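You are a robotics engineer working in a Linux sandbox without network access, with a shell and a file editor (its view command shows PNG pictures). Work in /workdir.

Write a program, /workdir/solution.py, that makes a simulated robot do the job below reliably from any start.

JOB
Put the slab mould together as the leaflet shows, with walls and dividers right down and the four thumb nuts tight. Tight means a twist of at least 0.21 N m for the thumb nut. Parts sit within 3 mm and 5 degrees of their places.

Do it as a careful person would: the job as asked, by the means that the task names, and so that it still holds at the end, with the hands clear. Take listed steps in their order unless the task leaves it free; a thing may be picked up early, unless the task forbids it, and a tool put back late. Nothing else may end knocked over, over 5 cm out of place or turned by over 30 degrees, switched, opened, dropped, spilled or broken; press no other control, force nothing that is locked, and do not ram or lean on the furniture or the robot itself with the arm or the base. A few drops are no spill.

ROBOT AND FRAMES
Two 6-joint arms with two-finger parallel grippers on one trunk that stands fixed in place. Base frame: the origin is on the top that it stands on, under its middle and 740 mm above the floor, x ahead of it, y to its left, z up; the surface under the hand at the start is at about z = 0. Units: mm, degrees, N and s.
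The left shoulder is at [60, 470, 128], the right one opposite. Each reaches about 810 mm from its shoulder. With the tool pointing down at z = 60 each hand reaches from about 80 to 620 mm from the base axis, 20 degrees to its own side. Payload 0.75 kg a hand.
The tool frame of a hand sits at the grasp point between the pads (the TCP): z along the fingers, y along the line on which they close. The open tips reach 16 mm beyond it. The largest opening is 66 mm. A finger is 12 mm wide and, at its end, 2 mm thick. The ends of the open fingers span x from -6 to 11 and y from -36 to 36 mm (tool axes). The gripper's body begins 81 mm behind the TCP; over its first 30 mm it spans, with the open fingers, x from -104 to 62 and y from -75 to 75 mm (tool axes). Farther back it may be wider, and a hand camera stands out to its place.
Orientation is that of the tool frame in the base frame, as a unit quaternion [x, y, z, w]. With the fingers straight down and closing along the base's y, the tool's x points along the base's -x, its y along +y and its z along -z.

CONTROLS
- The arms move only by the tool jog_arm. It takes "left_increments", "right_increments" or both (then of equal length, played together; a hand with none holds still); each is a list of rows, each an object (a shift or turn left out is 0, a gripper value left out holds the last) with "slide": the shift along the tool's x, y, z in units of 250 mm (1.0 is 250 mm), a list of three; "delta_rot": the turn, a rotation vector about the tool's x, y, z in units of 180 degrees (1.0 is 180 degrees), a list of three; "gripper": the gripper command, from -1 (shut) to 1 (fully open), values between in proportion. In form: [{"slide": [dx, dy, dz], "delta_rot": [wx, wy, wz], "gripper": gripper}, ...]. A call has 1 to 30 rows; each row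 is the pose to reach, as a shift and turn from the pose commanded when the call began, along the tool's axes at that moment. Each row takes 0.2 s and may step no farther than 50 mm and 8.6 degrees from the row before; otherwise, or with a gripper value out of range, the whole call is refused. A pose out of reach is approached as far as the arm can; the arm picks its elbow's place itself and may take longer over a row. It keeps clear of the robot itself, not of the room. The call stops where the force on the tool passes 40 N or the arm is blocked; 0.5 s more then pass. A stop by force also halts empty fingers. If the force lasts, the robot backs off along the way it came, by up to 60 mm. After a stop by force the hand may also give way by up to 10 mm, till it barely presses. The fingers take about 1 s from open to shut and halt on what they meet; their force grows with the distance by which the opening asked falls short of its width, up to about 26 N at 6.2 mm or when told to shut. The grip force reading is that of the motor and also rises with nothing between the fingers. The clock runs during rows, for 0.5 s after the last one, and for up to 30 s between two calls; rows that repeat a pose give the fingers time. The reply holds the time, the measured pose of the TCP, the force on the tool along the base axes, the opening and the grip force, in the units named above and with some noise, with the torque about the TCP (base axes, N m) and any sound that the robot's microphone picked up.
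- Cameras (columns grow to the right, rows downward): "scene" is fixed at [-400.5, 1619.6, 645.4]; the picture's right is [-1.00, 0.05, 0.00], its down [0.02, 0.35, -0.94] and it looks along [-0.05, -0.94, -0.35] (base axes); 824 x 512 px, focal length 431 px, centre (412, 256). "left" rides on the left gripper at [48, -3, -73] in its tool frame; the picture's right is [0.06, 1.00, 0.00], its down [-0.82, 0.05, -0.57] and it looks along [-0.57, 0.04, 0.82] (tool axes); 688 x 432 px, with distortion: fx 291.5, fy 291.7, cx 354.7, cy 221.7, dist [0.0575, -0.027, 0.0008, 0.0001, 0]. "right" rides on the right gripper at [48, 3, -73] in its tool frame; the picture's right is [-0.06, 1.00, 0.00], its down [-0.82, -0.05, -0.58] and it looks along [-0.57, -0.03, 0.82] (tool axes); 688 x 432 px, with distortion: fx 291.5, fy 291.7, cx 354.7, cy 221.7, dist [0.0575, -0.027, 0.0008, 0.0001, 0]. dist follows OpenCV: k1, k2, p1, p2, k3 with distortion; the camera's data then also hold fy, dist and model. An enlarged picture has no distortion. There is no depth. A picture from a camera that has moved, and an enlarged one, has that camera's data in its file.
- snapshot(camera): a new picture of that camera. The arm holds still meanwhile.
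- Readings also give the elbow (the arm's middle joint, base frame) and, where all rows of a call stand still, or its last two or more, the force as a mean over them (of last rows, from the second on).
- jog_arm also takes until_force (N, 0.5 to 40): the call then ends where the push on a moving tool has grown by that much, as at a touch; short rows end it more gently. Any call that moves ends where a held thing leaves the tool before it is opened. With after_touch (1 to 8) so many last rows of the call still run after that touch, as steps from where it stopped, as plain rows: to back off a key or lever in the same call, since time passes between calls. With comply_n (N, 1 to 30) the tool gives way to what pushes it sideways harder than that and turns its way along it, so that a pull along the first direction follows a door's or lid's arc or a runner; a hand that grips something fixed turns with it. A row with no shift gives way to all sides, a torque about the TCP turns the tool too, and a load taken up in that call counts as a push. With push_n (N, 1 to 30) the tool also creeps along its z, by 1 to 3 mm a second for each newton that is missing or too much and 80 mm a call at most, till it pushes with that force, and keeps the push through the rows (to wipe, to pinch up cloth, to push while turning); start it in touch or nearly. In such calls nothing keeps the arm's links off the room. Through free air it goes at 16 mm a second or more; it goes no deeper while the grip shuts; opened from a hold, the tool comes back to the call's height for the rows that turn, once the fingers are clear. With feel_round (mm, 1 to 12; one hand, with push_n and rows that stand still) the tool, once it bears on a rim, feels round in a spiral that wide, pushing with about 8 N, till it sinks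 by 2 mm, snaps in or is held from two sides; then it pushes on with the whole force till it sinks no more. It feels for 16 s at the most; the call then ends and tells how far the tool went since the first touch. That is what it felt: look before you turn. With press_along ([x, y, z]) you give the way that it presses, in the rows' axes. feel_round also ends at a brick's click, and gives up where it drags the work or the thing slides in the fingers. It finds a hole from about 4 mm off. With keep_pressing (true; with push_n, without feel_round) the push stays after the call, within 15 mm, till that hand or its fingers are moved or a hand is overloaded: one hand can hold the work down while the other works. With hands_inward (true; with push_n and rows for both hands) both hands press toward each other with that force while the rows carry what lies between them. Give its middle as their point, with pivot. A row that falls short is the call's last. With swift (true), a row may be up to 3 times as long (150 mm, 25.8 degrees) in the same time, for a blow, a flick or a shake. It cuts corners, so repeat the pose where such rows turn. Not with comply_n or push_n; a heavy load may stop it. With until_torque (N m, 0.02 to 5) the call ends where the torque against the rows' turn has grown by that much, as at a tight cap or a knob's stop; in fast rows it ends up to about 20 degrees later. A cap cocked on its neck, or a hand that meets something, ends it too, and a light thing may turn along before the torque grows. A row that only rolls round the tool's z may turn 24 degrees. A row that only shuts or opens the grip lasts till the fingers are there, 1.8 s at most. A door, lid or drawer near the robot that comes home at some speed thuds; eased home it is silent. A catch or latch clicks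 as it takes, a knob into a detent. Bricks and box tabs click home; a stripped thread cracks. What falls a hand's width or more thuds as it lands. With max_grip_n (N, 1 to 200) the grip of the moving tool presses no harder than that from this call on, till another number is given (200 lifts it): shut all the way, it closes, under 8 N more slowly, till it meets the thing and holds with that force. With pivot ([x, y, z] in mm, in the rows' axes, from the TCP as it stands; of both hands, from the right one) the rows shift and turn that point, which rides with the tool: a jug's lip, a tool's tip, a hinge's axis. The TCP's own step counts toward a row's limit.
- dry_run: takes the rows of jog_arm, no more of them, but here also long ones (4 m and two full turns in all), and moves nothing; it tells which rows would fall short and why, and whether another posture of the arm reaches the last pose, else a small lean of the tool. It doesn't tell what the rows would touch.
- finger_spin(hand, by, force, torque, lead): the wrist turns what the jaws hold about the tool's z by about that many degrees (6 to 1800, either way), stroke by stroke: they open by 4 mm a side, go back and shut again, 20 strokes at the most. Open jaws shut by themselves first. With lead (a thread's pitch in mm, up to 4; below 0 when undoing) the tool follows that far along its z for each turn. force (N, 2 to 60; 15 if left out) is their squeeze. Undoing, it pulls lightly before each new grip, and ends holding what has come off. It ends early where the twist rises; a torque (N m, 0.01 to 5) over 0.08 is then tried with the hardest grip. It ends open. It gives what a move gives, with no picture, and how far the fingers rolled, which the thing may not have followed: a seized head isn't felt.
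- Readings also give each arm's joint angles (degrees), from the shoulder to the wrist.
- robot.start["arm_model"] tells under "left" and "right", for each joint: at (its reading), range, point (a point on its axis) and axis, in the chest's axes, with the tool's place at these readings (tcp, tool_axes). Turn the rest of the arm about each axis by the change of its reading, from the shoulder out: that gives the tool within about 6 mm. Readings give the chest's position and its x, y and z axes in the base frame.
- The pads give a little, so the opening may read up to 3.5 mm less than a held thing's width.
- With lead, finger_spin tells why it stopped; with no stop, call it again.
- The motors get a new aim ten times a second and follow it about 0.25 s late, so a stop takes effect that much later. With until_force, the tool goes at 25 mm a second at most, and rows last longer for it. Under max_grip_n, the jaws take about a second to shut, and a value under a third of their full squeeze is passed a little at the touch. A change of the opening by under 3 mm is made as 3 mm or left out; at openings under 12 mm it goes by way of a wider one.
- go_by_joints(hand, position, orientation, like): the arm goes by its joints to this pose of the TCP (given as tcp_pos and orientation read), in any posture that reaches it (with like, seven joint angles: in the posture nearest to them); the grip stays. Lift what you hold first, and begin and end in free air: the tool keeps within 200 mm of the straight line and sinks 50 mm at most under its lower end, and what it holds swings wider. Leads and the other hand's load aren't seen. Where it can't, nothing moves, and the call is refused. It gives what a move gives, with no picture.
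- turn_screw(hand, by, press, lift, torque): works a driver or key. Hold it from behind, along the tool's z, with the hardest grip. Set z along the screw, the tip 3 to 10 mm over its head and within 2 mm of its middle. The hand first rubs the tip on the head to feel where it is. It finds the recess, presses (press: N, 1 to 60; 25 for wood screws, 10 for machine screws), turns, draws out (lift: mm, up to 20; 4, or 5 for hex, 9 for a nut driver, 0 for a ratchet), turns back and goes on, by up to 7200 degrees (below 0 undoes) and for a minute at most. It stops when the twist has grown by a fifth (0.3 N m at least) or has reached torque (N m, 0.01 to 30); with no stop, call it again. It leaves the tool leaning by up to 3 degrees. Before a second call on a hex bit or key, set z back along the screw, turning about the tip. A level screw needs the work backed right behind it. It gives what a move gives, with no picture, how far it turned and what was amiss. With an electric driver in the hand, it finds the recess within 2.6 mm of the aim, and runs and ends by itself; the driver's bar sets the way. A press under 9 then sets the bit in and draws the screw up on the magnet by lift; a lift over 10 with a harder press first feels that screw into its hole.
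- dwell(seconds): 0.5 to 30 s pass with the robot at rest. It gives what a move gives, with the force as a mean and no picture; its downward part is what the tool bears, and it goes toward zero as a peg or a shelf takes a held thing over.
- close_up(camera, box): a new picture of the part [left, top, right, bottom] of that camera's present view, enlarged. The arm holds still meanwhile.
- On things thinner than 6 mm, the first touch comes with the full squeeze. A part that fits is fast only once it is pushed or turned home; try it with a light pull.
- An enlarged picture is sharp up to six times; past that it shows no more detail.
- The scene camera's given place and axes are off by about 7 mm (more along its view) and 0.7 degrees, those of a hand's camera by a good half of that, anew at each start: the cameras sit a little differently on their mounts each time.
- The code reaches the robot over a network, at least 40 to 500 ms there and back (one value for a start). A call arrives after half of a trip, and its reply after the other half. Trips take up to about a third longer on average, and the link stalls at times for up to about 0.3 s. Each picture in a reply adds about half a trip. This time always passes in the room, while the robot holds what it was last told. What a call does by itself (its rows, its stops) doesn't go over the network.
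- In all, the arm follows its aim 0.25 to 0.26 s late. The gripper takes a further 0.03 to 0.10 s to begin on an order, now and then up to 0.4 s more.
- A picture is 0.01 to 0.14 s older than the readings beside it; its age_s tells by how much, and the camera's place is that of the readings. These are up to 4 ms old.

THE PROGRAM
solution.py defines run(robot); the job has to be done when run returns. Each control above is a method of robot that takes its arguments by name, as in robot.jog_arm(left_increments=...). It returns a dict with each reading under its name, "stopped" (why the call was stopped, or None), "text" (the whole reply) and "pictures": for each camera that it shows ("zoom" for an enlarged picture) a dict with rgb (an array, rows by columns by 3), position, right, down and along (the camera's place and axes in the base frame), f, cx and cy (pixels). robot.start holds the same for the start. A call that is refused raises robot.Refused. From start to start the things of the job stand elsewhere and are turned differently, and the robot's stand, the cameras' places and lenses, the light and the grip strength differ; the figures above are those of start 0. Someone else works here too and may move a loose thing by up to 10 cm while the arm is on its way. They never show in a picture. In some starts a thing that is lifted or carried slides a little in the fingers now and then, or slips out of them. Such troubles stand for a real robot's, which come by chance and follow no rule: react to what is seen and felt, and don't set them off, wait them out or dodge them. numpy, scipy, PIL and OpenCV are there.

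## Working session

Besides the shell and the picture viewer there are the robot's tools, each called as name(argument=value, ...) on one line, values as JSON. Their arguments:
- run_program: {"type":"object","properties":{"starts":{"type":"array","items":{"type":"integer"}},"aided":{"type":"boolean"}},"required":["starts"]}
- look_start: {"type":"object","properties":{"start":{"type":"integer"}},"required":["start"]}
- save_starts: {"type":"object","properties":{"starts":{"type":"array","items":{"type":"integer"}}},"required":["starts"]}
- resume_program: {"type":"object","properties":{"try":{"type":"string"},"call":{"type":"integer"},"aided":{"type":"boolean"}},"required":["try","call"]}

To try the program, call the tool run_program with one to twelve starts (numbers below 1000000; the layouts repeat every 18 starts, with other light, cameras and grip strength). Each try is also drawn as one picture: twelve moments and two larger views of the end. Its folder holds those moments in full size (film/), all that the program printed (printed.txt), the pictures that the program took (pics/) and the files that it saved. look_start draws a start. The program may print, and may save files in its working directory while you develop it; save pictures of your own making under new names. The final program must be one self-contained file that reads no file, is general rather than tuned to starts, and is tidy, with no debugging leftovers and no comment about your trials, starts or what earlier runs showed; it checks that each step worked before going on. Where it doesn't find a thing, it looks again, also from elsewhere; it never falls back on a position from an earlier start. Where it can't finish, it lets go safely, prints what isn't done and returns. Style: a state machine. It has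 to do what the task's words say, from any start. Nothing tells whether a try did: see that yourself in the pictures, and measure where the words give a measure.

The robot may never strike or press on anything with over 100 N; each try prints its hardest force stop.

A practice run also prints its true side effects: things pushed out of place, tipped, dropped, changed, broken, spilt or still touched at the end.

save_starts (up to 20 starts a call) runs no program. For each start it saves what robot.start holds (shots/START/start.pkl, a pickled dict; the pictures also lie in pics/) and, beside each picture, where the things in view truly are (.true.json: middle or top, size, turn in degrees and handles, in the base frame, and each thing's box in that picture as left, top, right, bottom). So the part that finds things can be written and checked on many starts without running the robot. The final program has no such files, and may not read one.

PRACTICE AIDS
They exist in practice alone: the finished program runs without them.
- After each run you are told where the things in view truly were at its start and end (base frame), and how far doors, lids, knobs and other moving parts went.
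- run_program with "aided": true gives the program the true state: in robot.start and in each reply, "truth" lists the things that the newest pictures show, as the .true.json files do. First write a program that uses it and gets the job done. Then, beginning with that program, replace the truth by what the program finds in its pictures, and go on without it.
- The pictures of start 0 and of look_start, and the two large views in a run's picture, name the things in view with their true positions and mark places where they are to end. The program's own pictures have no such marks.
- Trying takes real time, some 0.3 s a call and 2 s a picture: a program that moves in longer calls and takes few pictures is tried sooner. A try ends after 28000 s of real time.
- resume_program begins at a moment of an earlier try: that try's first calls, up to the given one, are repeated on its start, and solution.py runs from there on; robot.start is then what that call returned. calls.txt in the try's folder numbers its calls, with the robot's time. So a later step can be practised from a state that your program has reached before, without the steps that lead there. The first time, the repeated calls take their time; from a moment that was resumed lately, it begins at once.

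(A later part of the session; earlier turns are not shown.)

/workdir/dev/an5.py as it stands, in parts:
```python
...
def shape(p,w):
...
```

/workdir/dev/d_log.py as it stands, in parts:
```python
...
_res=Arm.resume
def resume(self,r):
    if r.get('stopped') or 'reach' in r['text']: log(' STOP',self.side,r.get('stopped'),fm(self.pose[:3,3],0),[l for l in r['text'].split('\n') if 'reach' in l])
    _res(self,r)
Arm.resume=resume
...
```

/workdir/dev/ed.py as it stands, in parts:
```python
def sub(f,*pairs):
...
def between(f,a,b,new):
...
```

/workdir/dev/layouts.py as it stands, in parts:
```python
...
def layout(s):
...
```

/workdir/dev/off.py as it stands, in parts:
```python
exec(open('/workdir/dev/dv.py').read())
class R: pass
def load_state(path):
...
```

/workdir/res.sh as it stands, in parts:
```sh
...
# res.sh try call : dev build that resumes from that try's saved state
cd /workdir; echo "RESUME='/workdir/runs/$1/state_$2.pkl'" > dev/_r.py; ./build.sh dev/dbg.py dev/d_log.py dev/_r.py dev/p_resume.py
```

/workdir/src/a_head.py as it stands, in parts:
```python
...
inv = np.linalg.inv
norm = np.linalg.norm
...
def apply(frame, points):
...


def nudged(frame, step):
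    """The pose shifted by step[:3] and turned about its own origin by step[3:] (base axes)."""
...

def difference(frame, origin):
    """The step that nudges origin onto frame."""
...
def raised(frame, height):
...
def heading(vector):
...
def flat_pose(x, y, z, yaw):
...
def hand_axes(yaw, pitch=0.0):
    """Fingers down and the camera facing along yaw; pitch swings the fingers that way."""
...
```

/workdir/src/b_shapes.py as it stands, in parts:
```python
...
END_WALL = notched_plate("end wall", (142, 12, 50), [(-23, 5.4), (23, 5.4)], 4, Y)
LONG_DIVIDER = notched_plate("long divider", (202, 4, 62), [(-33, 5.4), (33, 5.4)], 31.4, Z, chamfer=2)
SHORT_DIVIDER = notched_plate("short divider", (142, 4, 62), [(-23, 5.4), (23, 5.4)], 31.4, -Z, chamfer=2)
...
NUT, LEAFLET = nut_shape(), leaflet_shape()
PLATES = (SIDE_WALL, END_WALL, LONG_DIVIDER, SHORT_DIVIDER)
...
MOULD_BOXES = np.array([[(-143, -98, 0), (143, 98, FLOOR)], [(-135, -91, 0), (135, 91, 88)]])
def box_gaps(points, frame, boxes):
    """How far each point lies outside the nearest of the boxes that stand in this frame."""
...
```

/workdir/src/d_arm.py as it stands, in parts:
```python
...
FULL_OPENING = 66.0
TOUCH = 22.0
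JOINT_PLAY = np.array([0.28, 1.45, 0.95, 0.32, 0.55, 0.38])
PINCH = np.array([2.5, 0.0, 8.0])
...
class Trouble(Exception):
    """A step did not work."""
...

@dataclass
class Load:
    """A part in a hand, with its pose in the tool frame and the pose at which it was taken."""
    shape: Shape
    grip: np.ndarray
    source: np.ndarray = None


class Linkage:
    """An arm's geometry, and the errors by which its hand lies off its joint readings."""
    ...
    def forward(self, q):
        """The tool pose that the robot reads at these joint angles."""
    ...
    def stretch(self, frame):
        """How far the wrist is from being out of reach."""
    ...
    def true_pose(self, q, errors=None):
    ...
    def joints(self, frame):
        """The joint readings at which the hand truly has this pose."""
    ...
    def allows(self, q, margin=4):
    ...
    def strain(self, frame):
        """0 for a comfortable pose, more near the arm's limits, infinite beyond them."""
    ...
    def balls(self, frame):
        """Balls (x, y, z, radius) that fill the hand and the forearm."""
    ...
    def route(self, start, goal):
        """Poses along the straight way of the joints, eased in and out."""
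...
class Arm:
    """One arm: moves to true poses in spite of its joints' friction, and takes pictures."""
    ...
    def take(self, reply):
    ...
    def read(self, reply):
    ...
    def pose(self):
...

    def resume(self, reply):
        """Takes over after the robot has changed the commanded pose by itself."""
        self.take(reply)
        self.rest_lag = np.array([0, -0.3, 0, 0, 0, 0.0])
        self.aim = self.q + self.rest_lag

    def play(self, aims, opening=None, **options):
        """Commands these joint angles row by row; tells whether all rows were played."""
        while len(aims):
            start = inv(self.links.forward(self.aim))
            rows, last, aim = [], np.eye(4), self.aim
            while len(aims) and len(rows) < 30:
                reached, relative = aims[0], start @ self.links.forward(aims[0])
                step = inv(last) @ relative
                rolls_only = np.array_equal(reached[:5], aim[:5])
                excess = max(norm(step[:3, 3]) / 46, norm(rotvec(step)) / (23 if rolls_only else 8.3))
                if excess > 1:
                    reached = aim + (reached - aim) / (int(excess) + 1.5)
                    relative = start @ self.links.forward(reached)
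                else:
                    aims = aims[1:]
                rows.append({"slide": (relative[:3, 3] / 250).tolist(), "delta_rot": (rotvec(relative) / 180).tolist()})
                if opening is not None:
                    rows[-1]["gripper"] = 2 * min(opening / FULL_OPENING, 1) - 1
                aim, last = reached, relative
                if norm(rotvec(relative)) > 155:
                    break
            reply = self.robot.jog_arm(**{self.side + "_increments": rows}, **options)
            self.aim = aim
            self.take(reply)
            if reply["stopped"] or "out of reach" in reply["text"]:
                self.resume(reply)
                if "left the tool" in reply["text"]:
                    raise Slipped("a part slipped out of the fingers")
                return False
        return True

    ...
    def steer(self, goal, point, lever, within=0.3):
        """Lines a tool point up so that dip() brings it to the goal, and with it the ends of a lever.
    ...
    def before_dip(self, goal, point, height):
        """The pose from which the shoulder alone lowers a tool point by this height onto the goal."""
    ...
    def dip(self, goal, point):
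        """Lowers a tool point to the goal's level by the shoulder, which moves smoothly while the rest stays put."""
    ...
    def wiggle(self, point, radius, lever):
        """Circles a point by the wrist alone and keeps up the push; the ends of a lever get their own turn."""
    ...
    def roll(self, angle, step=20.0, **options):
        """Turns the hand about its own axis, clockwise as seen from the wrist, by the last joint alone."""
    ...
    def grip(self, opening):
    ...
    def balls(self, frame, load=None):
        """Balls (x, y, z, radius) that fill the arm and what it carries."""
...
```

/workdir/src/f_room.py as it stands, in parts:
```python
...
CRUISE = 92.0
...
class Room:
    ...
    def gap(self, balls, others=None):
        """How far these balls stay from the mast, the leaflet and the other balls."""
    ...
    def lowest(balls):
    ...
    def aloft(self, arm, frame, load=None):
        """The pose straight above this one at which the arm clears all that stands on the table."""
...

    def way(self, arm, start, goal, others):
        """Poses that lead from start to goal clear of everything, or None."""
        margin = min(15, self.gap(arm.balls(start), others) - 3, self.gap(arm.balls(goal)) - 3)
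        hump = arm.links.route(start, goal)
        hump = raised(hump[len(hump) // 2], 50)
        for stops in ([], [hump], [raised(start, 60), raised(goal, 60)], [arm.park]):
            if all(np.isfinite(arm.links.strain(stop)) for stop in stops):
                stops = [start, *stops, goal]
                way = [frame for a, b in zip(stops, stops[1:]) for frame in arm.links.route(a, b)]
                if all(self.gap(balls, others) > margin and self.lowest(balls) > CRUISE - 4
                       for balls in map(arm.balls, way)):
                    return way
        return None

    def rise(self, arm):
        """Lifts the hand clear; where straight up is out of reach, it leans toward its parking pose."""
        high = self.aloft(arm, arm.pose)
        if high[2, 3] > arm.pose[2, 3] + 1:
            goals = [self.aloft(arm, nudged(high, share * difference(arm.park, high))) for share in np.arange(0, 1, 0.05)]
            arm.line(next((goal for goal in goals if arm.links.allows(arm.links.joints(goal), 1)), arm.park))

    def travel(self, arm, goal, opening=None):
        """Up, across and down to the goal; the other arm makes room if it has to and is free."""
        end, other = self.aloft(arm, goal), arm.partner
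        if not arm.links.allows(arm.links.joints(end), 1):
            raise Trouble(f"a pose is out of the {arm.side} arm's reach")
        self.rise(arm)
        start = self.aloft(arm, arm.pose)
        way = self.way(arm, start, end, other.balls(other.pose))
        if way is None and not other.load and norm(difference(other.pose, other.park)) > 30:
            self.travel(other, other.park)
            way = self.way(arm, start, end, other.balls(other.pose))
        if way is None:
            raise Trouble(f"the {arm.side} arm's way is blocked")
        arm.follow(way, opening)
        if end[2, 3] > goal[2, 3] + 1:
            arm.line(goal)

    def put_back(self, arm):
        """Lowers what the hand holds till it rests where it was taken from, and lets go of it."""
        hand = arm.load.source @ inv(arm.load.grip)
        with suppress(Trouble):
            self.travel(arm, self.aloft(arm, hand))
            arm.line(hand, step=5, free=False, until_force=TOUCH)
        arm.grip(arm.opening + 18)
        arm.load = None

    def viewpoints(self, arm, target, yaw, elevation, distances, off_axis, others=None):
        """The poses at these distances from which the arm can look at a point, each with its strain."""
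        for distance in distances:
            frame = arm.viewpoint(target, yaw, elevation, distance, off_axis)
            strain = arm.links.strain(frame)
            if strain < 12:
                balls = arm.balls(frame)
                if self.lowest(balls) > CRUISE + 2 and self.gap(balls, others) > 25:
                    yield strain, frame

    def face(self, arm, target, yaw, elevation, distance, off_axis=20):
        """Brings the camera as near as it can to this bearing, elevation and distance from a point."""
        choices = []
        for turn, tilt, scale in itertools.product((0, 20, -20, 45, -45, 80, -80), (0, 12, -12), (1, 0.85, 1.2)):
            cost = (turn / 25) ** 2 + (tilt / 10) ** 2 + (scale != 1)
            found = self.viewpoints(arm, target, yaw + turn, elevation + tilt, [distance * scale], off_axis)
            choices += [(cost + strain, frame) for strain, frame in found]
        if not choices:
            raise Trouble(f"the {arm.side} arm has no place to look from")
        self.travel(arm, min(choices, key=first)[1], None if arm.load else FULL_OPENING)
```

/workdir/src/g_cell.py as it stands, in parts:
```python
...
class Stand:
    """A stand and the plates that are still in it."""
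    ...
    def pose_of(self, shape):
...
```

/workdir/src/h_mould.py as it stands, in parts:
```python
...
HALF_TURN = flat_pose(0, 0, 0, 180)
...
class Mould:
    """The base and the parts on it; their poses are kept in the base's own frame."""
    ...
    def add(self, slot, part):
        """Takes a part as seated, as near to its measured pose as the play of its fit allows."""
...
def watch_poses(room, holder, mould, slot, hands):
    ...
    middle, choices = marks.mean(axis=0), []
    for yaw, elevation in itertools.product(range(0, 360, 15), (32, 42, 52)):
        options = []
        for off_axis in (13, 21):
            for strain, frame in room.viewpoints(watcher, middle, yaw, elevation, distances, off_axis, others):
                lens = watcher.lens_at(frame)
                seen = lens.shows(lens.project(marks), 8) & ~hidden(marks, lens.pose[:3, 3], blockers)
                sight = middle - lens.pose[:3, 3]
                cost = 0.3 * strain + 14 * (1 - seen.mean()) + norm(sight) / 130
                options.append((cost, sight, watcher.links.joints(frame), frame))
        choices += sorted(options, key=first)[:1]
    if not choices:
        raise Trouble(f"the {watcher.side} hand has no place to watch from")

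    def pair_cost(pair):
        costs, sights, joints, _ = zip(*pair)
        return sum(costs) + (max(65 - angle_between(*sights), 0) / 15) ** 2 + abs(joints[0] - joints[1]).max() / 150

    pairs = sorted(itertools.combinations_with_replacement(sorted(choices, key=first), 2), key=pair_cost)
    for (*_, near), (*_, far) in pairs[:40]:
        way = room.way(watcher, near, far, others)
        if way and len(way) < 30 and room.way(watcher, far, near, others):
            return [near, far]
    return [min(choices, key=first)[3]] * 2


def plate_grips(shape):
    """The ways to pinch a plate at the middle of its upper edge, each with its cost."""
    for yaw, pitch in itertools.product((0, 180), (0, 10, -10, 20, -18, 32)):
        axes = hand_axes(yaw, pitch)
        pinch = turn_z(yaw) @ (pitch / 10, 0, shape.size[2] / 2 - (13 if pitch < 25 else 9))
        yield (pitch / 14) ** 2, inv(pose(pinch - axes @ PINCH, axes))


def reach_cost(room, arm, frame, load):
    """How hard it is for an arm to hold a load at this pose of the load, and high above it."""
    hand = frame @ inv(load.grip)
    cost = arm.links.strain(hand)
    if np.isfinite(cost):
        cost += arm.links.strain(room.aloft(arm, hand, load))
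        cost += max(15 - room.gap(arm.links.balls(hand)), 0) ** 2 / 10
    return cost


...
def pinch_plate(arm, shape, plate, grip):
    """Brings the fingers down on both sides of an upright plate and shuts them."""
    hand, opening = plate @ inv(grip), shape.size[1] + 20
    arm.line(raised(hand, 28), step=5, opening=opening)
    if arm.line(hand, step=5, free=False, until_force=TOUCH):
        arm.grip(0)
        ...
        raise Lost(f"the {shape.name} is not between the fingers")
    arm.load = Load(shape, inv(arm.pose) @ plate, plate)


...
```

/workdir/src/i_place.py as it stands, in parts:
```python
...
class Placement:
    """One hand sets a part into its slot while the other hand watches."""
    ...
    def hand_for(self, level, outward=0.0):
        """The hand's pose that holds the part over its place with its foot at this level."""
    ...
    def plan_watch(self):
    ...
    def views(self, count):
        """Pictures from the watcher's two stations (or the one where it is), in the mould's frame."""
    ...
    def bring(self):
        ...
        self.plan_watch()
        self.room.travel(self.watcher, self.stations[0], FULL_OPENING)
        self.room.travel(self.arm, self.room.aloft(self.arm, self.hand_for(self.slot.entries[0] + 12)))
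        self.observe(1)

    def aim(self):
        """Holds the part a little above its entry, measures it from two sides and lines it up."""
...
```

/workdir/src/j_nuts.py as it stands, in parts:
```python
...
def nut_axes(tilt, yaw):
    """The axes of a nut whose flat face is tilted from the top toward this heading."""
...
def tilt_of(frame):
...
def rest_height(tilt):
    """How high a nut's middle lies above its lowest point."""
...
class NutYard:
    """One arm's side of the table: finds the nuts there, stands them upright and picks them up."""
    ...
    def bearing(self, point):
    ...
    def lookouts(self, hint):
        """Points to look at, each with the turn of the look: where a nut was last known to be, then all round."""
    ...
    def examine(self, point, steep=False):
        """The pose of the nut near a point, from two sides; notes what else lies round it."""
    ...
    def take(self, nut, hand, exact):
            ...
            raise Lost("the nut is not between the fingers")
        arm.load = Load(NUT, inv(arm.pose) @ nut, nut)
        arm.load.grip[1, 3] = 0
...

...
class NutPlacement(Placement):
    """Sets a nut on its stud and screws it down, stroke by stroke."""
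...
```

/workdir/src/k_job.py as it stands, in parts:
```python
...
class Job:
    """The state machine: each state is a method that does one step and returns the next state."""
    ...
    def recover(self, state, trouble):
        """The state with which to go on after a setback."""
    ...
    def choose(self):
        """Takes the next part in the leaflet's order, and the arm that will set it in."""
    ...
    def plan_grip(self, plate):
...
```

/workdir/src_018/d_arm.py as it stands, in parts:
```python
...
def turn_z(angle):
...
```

```bash
cd /workdir; grep -h "STOP" runs/020_start115/log.txt | head -1; for s in 110 120 123 118; do grep -B4 -m1 TROUBLE runs/020_start$s/log.txt | cut -c1-100; ls runs/020_start$s/state* | tr '\n' ' '; done; cat > dev/_t.py <<'E'
exec(open('/workdir/dev/off.py').read())
last=lambda s:sorted(glob.glob(f'runs/020_start{s}/state_*'),key=lambda f:int(f.split('_')[-1][:-4]))[-1]
for s in (110,120,123):
    j=load_state(last(s));j.choose();arm=j.arm;room=j.room;plate=j.stands[arm].pose_of(j.slot.shape);grip,turn=j.plan_grip(plate)
    arm.load=Load(j.slot.shape,grip);arm.q=arm.links.joints(room.aloft(arm,plate@inv(grip)));P=Placement(room,j.mould,arm,j.slot,turn);P.plan_watch();w=P.watcher
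    print(s,arm.side,j.slot.shape.name,'holder at',arm.pose[:3,3],[ (st[:3,3].round(),round(room.gap(w.balls(st),arm.balls(arm.pose)))) for st in P.stations])
j=load_state(last(118));j.choose();arm=j.arm;room=j.room;plate=j.stands[arm].pose_of(j.slot.shape)
for c,g in plate_grips(j.slot.shape):
    l=Load(j.slot.shape,g);h=j.mould.pose@j.slot.pose@inv(g);print(arm.side,round(c,1),reach_cost(room,arm,plate,l),[round(reach_cost(room,arm,j.mould.pose@j.slot.pose@t,l),1) for t in(np.eye(4),HALF_TURN)],round(arm.links.stretch(h)),arm.links.joints(h).round())
print(arm.links.limits.T,arm.links.shoulder,j.mould.pose@j.slot.pose[:,3])
E
python3 dev/_t.py
```

```text
 182  STOP right stopped in row 6 (right hand): the force on the tool changed by as much as was asked; the commanded pose now lies on the row's line, as far along as the tool got 272 -70 113 []
 183  obs2 s0.94 0.5 0.2 20.0 | 0.5 0.5 19.9 Fz -5 su 0.5 0.2 0.5 -0.0 -0.1
 183 == choose right side wall call 106
 183 == pick_plate left end wall call 106
 201 == carry left end wall call 115
 201 TROUBLE Trouble("the right arm's way is blocked") ['carry:2215', 'bring:1589', 'travel:1084']
runs/020_start110/state_106.pkl runs/020_start110/state_26.pkl runs/020_start110/state_68.pkl  153  obs2 s0.94 -0.2 0.1 19.9 | -0.2 0.2 19.9 Fz -6 su -0.2 0.1 0.2 -0.1 -0.1
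 153 == choose right side wall call 97
 153 == pick_plate left end wall call 97
 168 == carry left end wall call 106
 168 TROUBLE Trouble("the right arm's way is blocked") ['carry:2215', 'bring:1589', 'travel:1084']
runs/020_start120/state_26.pkl runs/020_start120/state_58.pkl runs/020_start120/state_97.pkl  134  obs2 s0.95 0.5 -1.1 18.8 | 0.5 -1.1 19.3 Fz -4 su 0.5 -1.1 -1.1 -1.2 -0.7
 134 == choose left side wall call 69
 134 == pick_plate right side wall call 69
 151 == carry right side wall call 78
 151 TROUBLE Trouble("the left arm's way is blocked") ['carry:2215', 'bring:1589', 'travel:1084']
runs/020_start123/state_26.pkl runs/020_start123/state_69.pkl  574 == check_plate left short divider call 349
 578  obs2 s0.93 -0.6 -0.2 20.1 | -0.6 -0.3 20.1 Fz -5 su -0.6 -0.2 -0.3 0.1 0.1
 578 == choose left short divider call 352
 578 == pick_plate right short divider call 352
 578 TROUBLE Trouble('the short divider or its place is out of reach') ['pick_plate:2198', 'plan_gri
runs/020_start118/state_143.pkl runs/020_start118/state_181.pkl runs/020_start118/state_221.pkl runs/020_start118/state_267.pkl runs/020_start118/state_315.pkl runs/020_start118/state_352.pkl runs/020_start118/state_48.pkl runs/020_start118/state_94.pkl Traceback (most recent call last):
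  File "/workdir/dev/_t.py", line 4, in <module>
    j=load_state(last(s));j.choose();arm=j.arm;room=j.room;plate=j.stands[arm].pose_of(j.slot.shape);grip,turn=j.plan_grip(plate)
  File "<string>", line 4, in load_state
  File "/workdir/src/k_job.py", line 12, in __init__
    self.room, self.troubles = Room(robot), (Trouble, robot.Refused, np.linalg.LinAlgError)
                                                      ^^^^^^^^^^^^^
AttributeError: 'R' object has no attribute 'Refused'
```

```bash
cd /workdir && sed -i 's/^class R: pass/class R: Refused=KeyError/' dev/off.py && python3 dev/_t.py
```

```text
110 left end wall holder at [266.97 278.53 147.  ] [(array([288., -47., 176.]), 161), (array([ 187., -222.,  203.]), 223)]
120 left end wall holder at [328.37 287.43 147.01] [(array([-33., -82., 215.]), 26), (array([  91., -220.,  203.]), 170)]
123 right side wall holder at [ 326.16 -313.58  147.  ] [(array([ 11., 122., 227.]), 49), (array([213., 190., 313.]), 181)]
right 0.0 0.0 [inf, inf] -12 [ 66.  65.  11.   3. 103.  73.]
right 0.5 0.0 [inf, inf] 1 [70. 59. 23. -7. 94. 75.]
right 0.5 0.0 [inf, inf] -24 [ 63.  65.  11.  12. 106.  72.]
right 2.0 0.0 [inf, inf] 13 [ 73.  52.  37. -16.  84.  80.]
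right 1.7 0.0 [inf, inf] -35 [ 61.  66.  11.  20. 109.  72.]
right 5.2 0.0 [inf, inf] 25 [ 77.  49.  46. -29.  78.  87.]
right 0.0 0.0 [inf, inf] -10 [  67.   65.   11.    3.  103. -107.]
right 0.5 0.0 [inf, inf] -23 [  64.   65.   11.   13.  107. -108.]
right 0.5 0.0 [inf, inf] 3 [  70.   57.   26.   -6.   92. -105.]
right 2.0 0.0 [inf, inf] -35 [  61.   66.   11.   22.  110. -107.]
right 1.7 0.0 [inf, inf] 13 [  73.   53.   37.  -14.   85. -101.]
right 5.2 0.11475756268120156 [inf, inf] -51 [  58.   68.   11.   33.  114. -106.]
[[-175. -104.    2. -175. -105. -175.]
 [ 175.   70.  178.  175.  126.  175.]] [  60. -470.  128.] [293.82  80.73  51.     1.  ]
```

```bash
cd /workdir && cat > dev/_t.py <<'E'
exec(open('/workdir/dev/off.py').read())
st=lambda s:sorted(glob.glob(f'runs/020_start{s}/state_*'),key=lambda f:int(f.split('_')[-1][:-4]))
for s in (110,120,123):
    j=load_state(st(s)[-1]);j.choose();arm=j.arm;room=j.room;plate=j.stands[arm].pose_of(j.slot.shape);grip,turn=j.plan_grip(plate)
    arm.load=Load(j.slot.shape,grip);arm.q=arm.links.joints(room.aloft(arm,plate@inv(grip)));P=Placement(room,j.mould,arm,j.slot,turn);P.plan_watch();w=P.watcher
    w.q=w.aim;a=room.aloft(w,w.pose);others=arm.balls(arm.pose)
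    for b in P.stations:
        print(s,w.links.joints(a).round(),w.links.joints(b).round(),room.way(w,a,b,others) is not None)
        for stops in ([],[w.park]):
            stops=[a,*stops,b];way=[f for x,y in zip(stops,stops[1:]) for f in w.links.route(x,y)]
            print('   gap',round(min(room.gap(w.balls(f),others) for f in way)),'low',round(min(room.lowest(w.balls(f)) for f in way)))
E
python3 dev/_t.py
```

```text
110 [60. 13. 93.  2. 72. 57.] [  50.   44.   40.   33.  118. -117.] True
   gap 141 low 106
   gap 161 low 115
110 [60. 13. 93.  2. 72. 57.] [ 40. -28. 129.  37.  66. -72.] True
   gap 185 low 109
   gap 192 low 115
120 [61. 12. 93.  1. 70. 60.] [122.  13.  86. -41.  94. 115.] False
   gap -45 low 108
   gap -18 low 116
120 [61. 12. 93.  1. 70. 60.] [ 90. -43. 137. -11.  50.  25.] True
   gap 115 low 115
   gap 170 low 116
123 [ 61.  38.  52.  -0.  86. -38.] [122.  -5. 107. -45.  81. 100.] True
   gap -38 low 115
   gap 42 low 122
123 [ 61.  38.  52.  -0.  86. -38.] [ 54. -13.  90.  11.  92. -48.] True
   gap 132 low 130
   gap 136 low 122
```

```bash
cd /workdir && cat dev/layouts.py | head -20; cat > dev/_e.py <<'E'
exec(open('/workdir/dev/ed.py').read())
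between('src/f_room.py','    def way(self','    def rise(self','''    def way(self, arm, start, goal, others):
        """Poses that lead from start to goal clear of everything, or None."""
        margin = min(15, self.gap(arm.balls(start), others) - 3, self.gap(arm.balls(goal)) - 3)
        hump = arm.links.route(start, goal)
        hump = raised(hump[len(hump) // 2], 50)
        out, back = arm.tucked(start), arm.tucked(goal)
        for stops in ([], [hump], [back], [out], [raised(start, 60), raised(goal, 60)], [out, back],
                      [raised(start, 40), out, back, raised(goal, 40)], [out, arm.park, back]):
            if all(np.isfinite(arm.links.strain(stop)) for stop in stops):
                stops = [start, *stops, goal]
                way = [frame for a, b in zip(stops, stops[1:]) for frame in arm.links.route(a, b)]
                if all(self.gap(balls, others) > margin and self.lowest(balls) > CRUISE - 4
                       for balls in map(arm.balls, way)):
                    return way
        return None

''')
between('src/f_room.py','    def put_back(self','    def viewpoints(self','''    def put_back(self, arm):
        """Lowers what the hand holds to where it was taken from, as far as it goes, and lets go of it."""
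        hand, foot = arm.load.source, apply(arm.load.grip, -Z * arm.load.shape.size[2] / 2)
        with suppress(Trouble):
            entry = raised(hand, 12 * (arm.load.shape in PLATES))
            self.travel(arm, arm.before_dip(entry, foot, 12))
            arm.steer(entry, foot, arm.load.shape.size[0] / 2)
            arm.dip(entry, foot)
            for _ in range(3):
                if arm.line(hand, step=2.5, free=False, until_force=TOUCH) and (arm.pose - hand)[2, 3] < 5:
                    break
                arm.wiggle(apply(arm.pose, foot), 2.5, arm.load.shape.size[0] / 2)
        arm.grip(arm.opening + 18)
        arm.load = None

''')
sub('src/f_room.py','''            goals = [self.aloft(arm, nudged(high, share * difference(arm.park, high))) for share in np.arange(0, 1, 0.05)]
''','''            lean = difference(arm.park, high)
            goals = (self.aloft(arm, nudged(high, share * lean)) for share in np.arange(0, 1, 0.05))
''','''        if not choices:
            raise Trouble(f"the {arm.side} arm has no place to look from")
        self.travel(arm, min(choices, key=first)[1], None if arm.load else FULL_OPENING)
''','''        for _, frame in sorted(choices, key=first)[:8]:
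            with suppress(Blocked):
                return self.travel(arm, frame, FULL_OPENING)
        raise Trouble(f"the {arm.side} arm has no place to look from")
''','raise Trouble(f"the {arm.side} arm\'s way is blocked")','raise Blocked(f"the {arm.side} arm\'s way is blocked")')
sub('src/d_arm.py','''@dataclass
class Load:''','''class Blocked(Trouble):
    """There is no free way to a pose."""


@dataclass
class Load:''','with its pose in the tool frame and the pose at which it was taken.',"with its pose in the tool frame and the hand's pose when it was taken.",
'''    def resume(self, reply):
        """Takes over after the robot has changed the commanded pose by itself."""
        self.take(reply)
        self.rest_lag = np.array([0, -0.3, 0, 0, 0, 0.0])
        self.aim = self.q + self.rest_lag
''','''    def tucked(self, frame):
        """The pose with the same bearing from the shoulder, but drawn in as far as the parking pose."""
        q = self.links.joints(self.park)
        q[[0, 5]] = self.links.joints(frame)[[0, 5]]
        return self.links.true_pose(q)

    def resume(self, reply, aims):
        """Takes over after the robot has ended a call early and moved the commanded pose to the tool."""
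        if "on the row's line" in reply["text"]:
            line = np.vstack([np.linspace(a, b, 12) for a, b in zip(aims, aims[1:])])
            here, frames = self.links.forward(self.q), [self.links.forward(aim) for aim in line]
            self.aim = line[np.argmin([norm((frame - here)[:3, 3]) for frame in frames])]
        else:
            self.rest_lag = np.array([0, -0.3, 0, 0, 0, 0.0])
            self.aim = self.q + self.rest_lag
''','rows, last, aim = [], np.eye(4), self.aim','rows, last, played = [], np.eye(4), [self.aim]','aim[:5])','played[-1][:5])','reached = aim + (reached - aim) /','reached = played[-1] + (reached - played[-1]) /',
'                aim, last = reached, relative\n','                played.append(reached)\n                last = relative\n','            self.aim = aim\n','            self.aim = played[-1]\n','self.resume(reply)','self.resume(reply, played)')
sub('src/j_nuts.py','Load(NUT, inv(arm.pose) @ nut, nut)','Load(NUT, inv(arm.pose) @ nut, arm.pose)')
sub('src/h_mould.py','Load(shape, inv(arm.pose) @ plate, plate)','Load(shape, inv(arm.pose) @ plate, arm.pose)')
between('src/h_mould.py','def plate_grips(','def reach_cost(','''def plate_grips(shape):
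    """The ways to pinch a plate at its upper edge, each with its cost; light ones also off their middle."""
    aside = {END_WALL: 42, LONG_DIVIDER: 14, SHORT_DIVIDER: 46}.get(shape, 0)
    for yaw, pitch, x in itertools.product((0, 180), (0, 10, -10, 20, -18, 32), {0, aside, -aside}):
        axes = hand_axes(yaw, pitch)
        pinch = turn_z(yaw) @ (x + pitch / 10, 0, shape.size[2] / 2 - (13 if pitch < 25 else 9))
        yield (pitch / 14) ** 2 + abs(x) / 8, inv(pose(pinch - axes @ PINCH, axes))


''')
sub('src/h_mould.py','''                cost = 0.3 * strain + 14 * (1 - seen.mean()) + norm(sight) / 130
''','''                cost = 0.3 * strain + 14 * (1 - seen.mean()) + norm(sight) / 130 + (frame[0, 3] < 60)
''','''        choices += sorted(options, key=first)[:1]
    if not choices:
        raise Trouble(f"the {watcher.side} hand has no place to watch from")
''','''        choices += sorted(options, key=first)[:1]
    reachable = (choice for choice in sorted(choices, key=first) if room.way(watcher, watcher.park, choice[3], others))
    choices = list(itertools.islice(reachable, 24))
    if not choices:
        raise Trouble(f"the {watcher.side} hand has no place to watch from")
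''','combinations_with_replacement(sorted(choices, key=first), 2)','combinations_with_replacement(choices, 2)','return [min(choices, key=first)[3]] * 2','return [choices[0][3]] * 2')
sub('src/i_place.py','''        self.room.travel(self.watcher, self.stations[0], FULL_OPENING)
''','''        try:
            self.room.travel(self.watcher, self.stations[0], FULL_OPENING)
        except Blocked:
            self.room.travel(self.watcher, self.watcher.park, FULL_OPENING)
''')
sub('dev/d_log.py','def resume(self,r):','def resume(self,r,a):','_res(self,r)','_res(self,r,a)')
E
python3 dev/_e.py; cat > dev/kin.py <<'E'
# kinematic dry run of the whole job (no vision) : python3 dev/kin.py seed_from seed_to jitter
exec(open('/workdir/dev/off.py').read());exec(open('/workdir/dev/layouts.py').read().split("if __name__")[0])
W={}
def play(self,aims,opening=None,**o):
    for a in aims[:-1][::2]+aims[-1:]:
        f=self.links.true_pose(a);b=self.links.balls(f);job=W['job']
        g=job.room.gap(b,self.partner.links.balls(self.partner.pose));W['gap']=min(W['gap'],(round(g),W['state']))
        if job.mould and job.mould.parts: W['mould']=min(W['mould'],(round((box_gaps(b[3:,:3],job.mould.pose,MOULD_BOXES)-b[3:,3]).min()),W['state']))
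        if not self.links.allows(a,0): W['lim'].add(W['state'])
    self.aim=self.q=np.array(aims[-1]);W['rows']+=len(aims)
    if opening is not None:
        job=W['job'];self.opening=max(opening,5 if job.slot is None else job.slot.shape.size[1]-1.5 if opening<25 else 0)
    return True
Arm.play=play;JOINT_PLAY*=0
Arm.look=lambda s,*a,**k:None
Arm.steer=lambda s,*a,**k:None
Stand.locate=lambda s,v,shape,sl:s.pose_of(shape)
Mould.relocate=Mould.register=lambda *a,**k:None
def locate(self,count):
    self.views(count);return True
Placement.locate=locate;Placement.sink=lambda s,l:s.arm.line(s.hand_for(l-6)) or True
follow_nut=lambda v,f,r:f
def search(self,hint=None):
    n=W['nuts'][self.arm.side].pop();p,t=self.lookouts(hint)[0];self.room.face(self.arm,p,self.bearing(p)+t,64,300,off_axis=16);W['nut']=n;return self.examine(n[:3,3])
NutYard.search=search;read_nut=lambda v,p:W['nut'];dark_spots=lambda *a:np.array([n[:3,3] for l in W['nuts'].values() for n in l]).reshape(-1,3)
_pt=NutYard.plan_turn
def plan_turn(self,nut):
    h,p=_pt(self,nut);n=p@inv(h)@nut;tl=min((0,90,180),key=lambda x:abs(x-tilt_of(n)));W['nut']=pose((*n[:2,3],12+rest_height(tl)),nut_axes(tl,heading(n[:3,2]) if tl%180 else 0));W['turns']+=1;return h,p
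NutYard.plan_turn=plan_turn
_best=NutYard.best
def best(plans): plans=list(plans);W['cost']=max(W['cost'],min(plans,key=first)[0]);return _best(plans)
NutYard.best=staticmethod(best)
def stroke(s): s.arm.roll(s.sweep-s.rolled);s.turned+=1200;W['sweep']=min(W['sweep'],s.sweep);return False
NutPlacement.stroke=stroke
def tighten(s): s.twist=1
NutPlacement.tighten=tighten;Mould.measure=lambda *a,**k:1
_pp=plan_plate
def plan_plate(*a): r=_pp(*a);W['plate']=r[0];return r
def one(seed,jit):
    s=seed%18;rng=np.random.default_rng(seed);U=lambda *a:rng.uniform(-1,1,len(a))*a*jit
    r=R();r.start=pickle.load(open(f'shots/{s}/start.pkl','rb'));job=Job(r);L=layout(s);room=job.room
    W.update(job=job,gap=(999,''),mould=(999,''),lim=set(),rows=0,turns=0,cost=0,sweep=999,nuts={'left':[],'right':[]});job.stands={}
    J=lambda f,d:flat_pose(f[0,3]+d[0],f[1,3]+d[1],0,heading(f[:3,0])+d[2])
    o=[o for o in L if o['name']=='mould base'][0];d0=U(20,12,15);job.origin=J(flat_pose(*o['centre'][:2],0,o['yaw']),d0);job.mould=Mould(job.origin)
    o=[o for o in L if 'leaflet' in o['name']][0];room.leaflet=flat_pose(o['centre'][0]+max(d0[0],0),o['centre'][1],0,o['yaw']+90)@pose(-96*X)
    for arm in room.arms:
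        arm.links.errors=rng.normal(size=17)*Linkage.ERROR_SPREAD*.8;arm.q=arm.aim=arm.links.joints(arm.park)
        st=[o for o in L if o['name']=='plate stand' and o['centre'][1]*arm.sign>0][0];f=flat_pose(*st['centre'][:2],0,st['yaw']+90+(180 if arm.sign>0 else 0));g=J(f,U(20,8,5)+(0,d0[1],0));job.stands[arm]=Stand(g)
        ns=[g@inv(f)@pose(o['centre'],nut_axes(o['tilt'],o['yaw']-90+180*rng.integers(2))) for o in L if o['name']=='thumb nut' and o['centre'][1]*arm.sign>0]
        W['nuts'][arm.side]=(ns+[g@pose((0,-90,21))]*2)[:2]
    state=job.position_base;tr=Counter();worst=0;t=time.time()
    while state and state!=job.finish:
        W['state']=state.__name__+(' '+job.slot.shape.name if job.slot else '')
        try:
            was=state;state=state()
            if was==job.pick_plate: worst=max(worst,W['plate'])
        except Trouble as e:
            tr[W['state']+': '+str(e)]+=1
            if job.slot and job.slot.shape is NUT and not job.arm.load: W['nuts'][job.arm.side].append(W['nut'])
            state=job.recover(state,e)
    print(seed,'L%d'%s,'done',len(job.mould.parts),'drag',difference(job.mould.pose,job.origin)[[0,1,5]].round(),'plate %.0f nut %.0f'%(worst,W['cost']),'turns',W['turns'],'sweep',W['sweep'],'gap',W['gap'] if W['gap'][0]<8 else '','mould',W['mould'] if W['mould'][0]<8 else '',W['lim'] or '',dict(tr) or '','%.0fs'%(time.time()-t),flush=True)
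if __name__=='__main__':
    for seed in range(int(sys.argv[1]),int(sys.argv[2])): one(seed,float(sys.argv[3]))
E
(timeout 550 python3 dev/kin.py 0 9 0 > v/k1.txt 2>&1 & timeout 550 python3 dev/kin.py 9 18 0 > v/k2.txt 2>&1; wait); cat v/k1.txt v/k2.txt | cut -c1-260
```

```text
import json,pickle
def layout(s):
    seen={}
    for c in ('scene','left','right'):
        for o in json.load(open(f'/workdir/shots/{s}/pics/000_{c}.true.json'))['things']:
            seen[(o['name'],tuple(o.get('centre',[0])))]=o
    return list(seen.values())
if __name__=='__main__':
  for s in range(18):
    out=[]
    for o in sorted(layout(s),key=lambda o:o['name']):
        n=''.join(w[0] for w in o['name'].split())
        if n in('ew','ld','sd','sw'): continue
        out.append(f"{n}{[int(v) for v in o['centre'][:3 if n=='tn' else 2]]}y{o.get('yaw','-')}"+(f"t{o['tilt']}" if o.get('tilt') else ''))
    print(s,' '.join(out).replace(', ',',').replace('.0',''))
0 L0 done 12 drag [0. 0. 0.] plate 2 nut 12 turns 4 sweep 300 gap  mould    7s
1 L1 done 12 drag [-9. 28.  8.] plate 1 nut 0 turns 0 sweep 230 gap  mould    6s
2 L2 done 12 drag [0. 0. 0.] plate 0 nut 0 turns 0 sweep 190 gap  mould    6s
3 L3 done 11 drag [0. 0. 0.] plate 1 nut 10 turns 17 sweep 300 gap  mould    9s
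4 L4 done 12 drag [-23. -34.  -8.] plate 1 nut 3 turns 1 sweep 210 gap  mould    7s
5 L5 done 12 drag [-11.  37.   9.] plate 4 nut 3 turns 1 sweep 250 gap  mould    6s
6 L6 done 12 drag [ -9. -21.  -9.] plate 1 nut 12 turns 3 sweep 300 gap  mould    7s
7 L7 done 12 drag [ 8. -4. -8.] plate 0 nut 9 turns 1 sweep 200 gap  mould    7s
8 L8 done 12 drag [ -9. -23.  -9.] plate 1 nut 0 turns 0 sweep 210 gap  mould    7s
9 L9 done 12 drag [0. 0. 0.] plate 1 nut 12 turns 2 sweep 300 gap  mould    7s
10 L10 done 12 drag [-22. -13.   9.] plate 8 nut 7 turns 1 sweep 300 gap  mould    7s
11 L11 done 12 drag [ 31.  17. -10.] plate 0 nut 2 turns 2 sweep 200 gap  mould    7s
12 L12 done 12 drag [0. 0. 0.] plate 0 nut 12 turns 3 sweep 200 gap  mould    7s
13 L13 done 12 drag [0. 0. 0.] plate 1 nut 12 turns 3 sweep 300 gap  mould    7s
14 L14 done 12 drag [30. -7. 15.] plate 1 nut 12 turns 4 sweep 200 gap  mould    7s
15 L15 done 12 drag [0. 0. 0.] plate 0 nut 3 turns 2 sweep 300 gap  mould    6s
16 L16 done 12 drag [ 25. -13.  -1.] plate 1 nut 1 turns 0 sweep 200 gap  mould    7s
17 L17 done 12 drag [0. 0. 0.] plate 3 nut 1 turns 2 sweep 240 gap  mould    7s
```

```bash
cd /workdir; ls; wc -l src/*.py; cat build.sh
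```

```text
build.sh
dev
mont.py
pics
res.sh
runs
shots
solution.py
src
src_018
start0
tab.py
v
   108 src/a_head.py
   157 src/b_shapes.py
   238 src/c_vision.py
   366 src/d_arm.py
   160 src/e_survey.py
   113 src/f_room.py
   124 src/g_cell.py
   259 src/h_mould.py
   155 src/i_place.py
   410 src/j_nuts.py
   262 src/k_job.py
  2352 total
#!/bin/bash
# build.sh [dev tail files...] : concatenates src (+ dev tails) into solution.py
cd /workdir; cat src/*.py "$@" > solution.py; python3 -c "import ast;ast.parse(open('solution.py').read())" && wc -l solution.py
```

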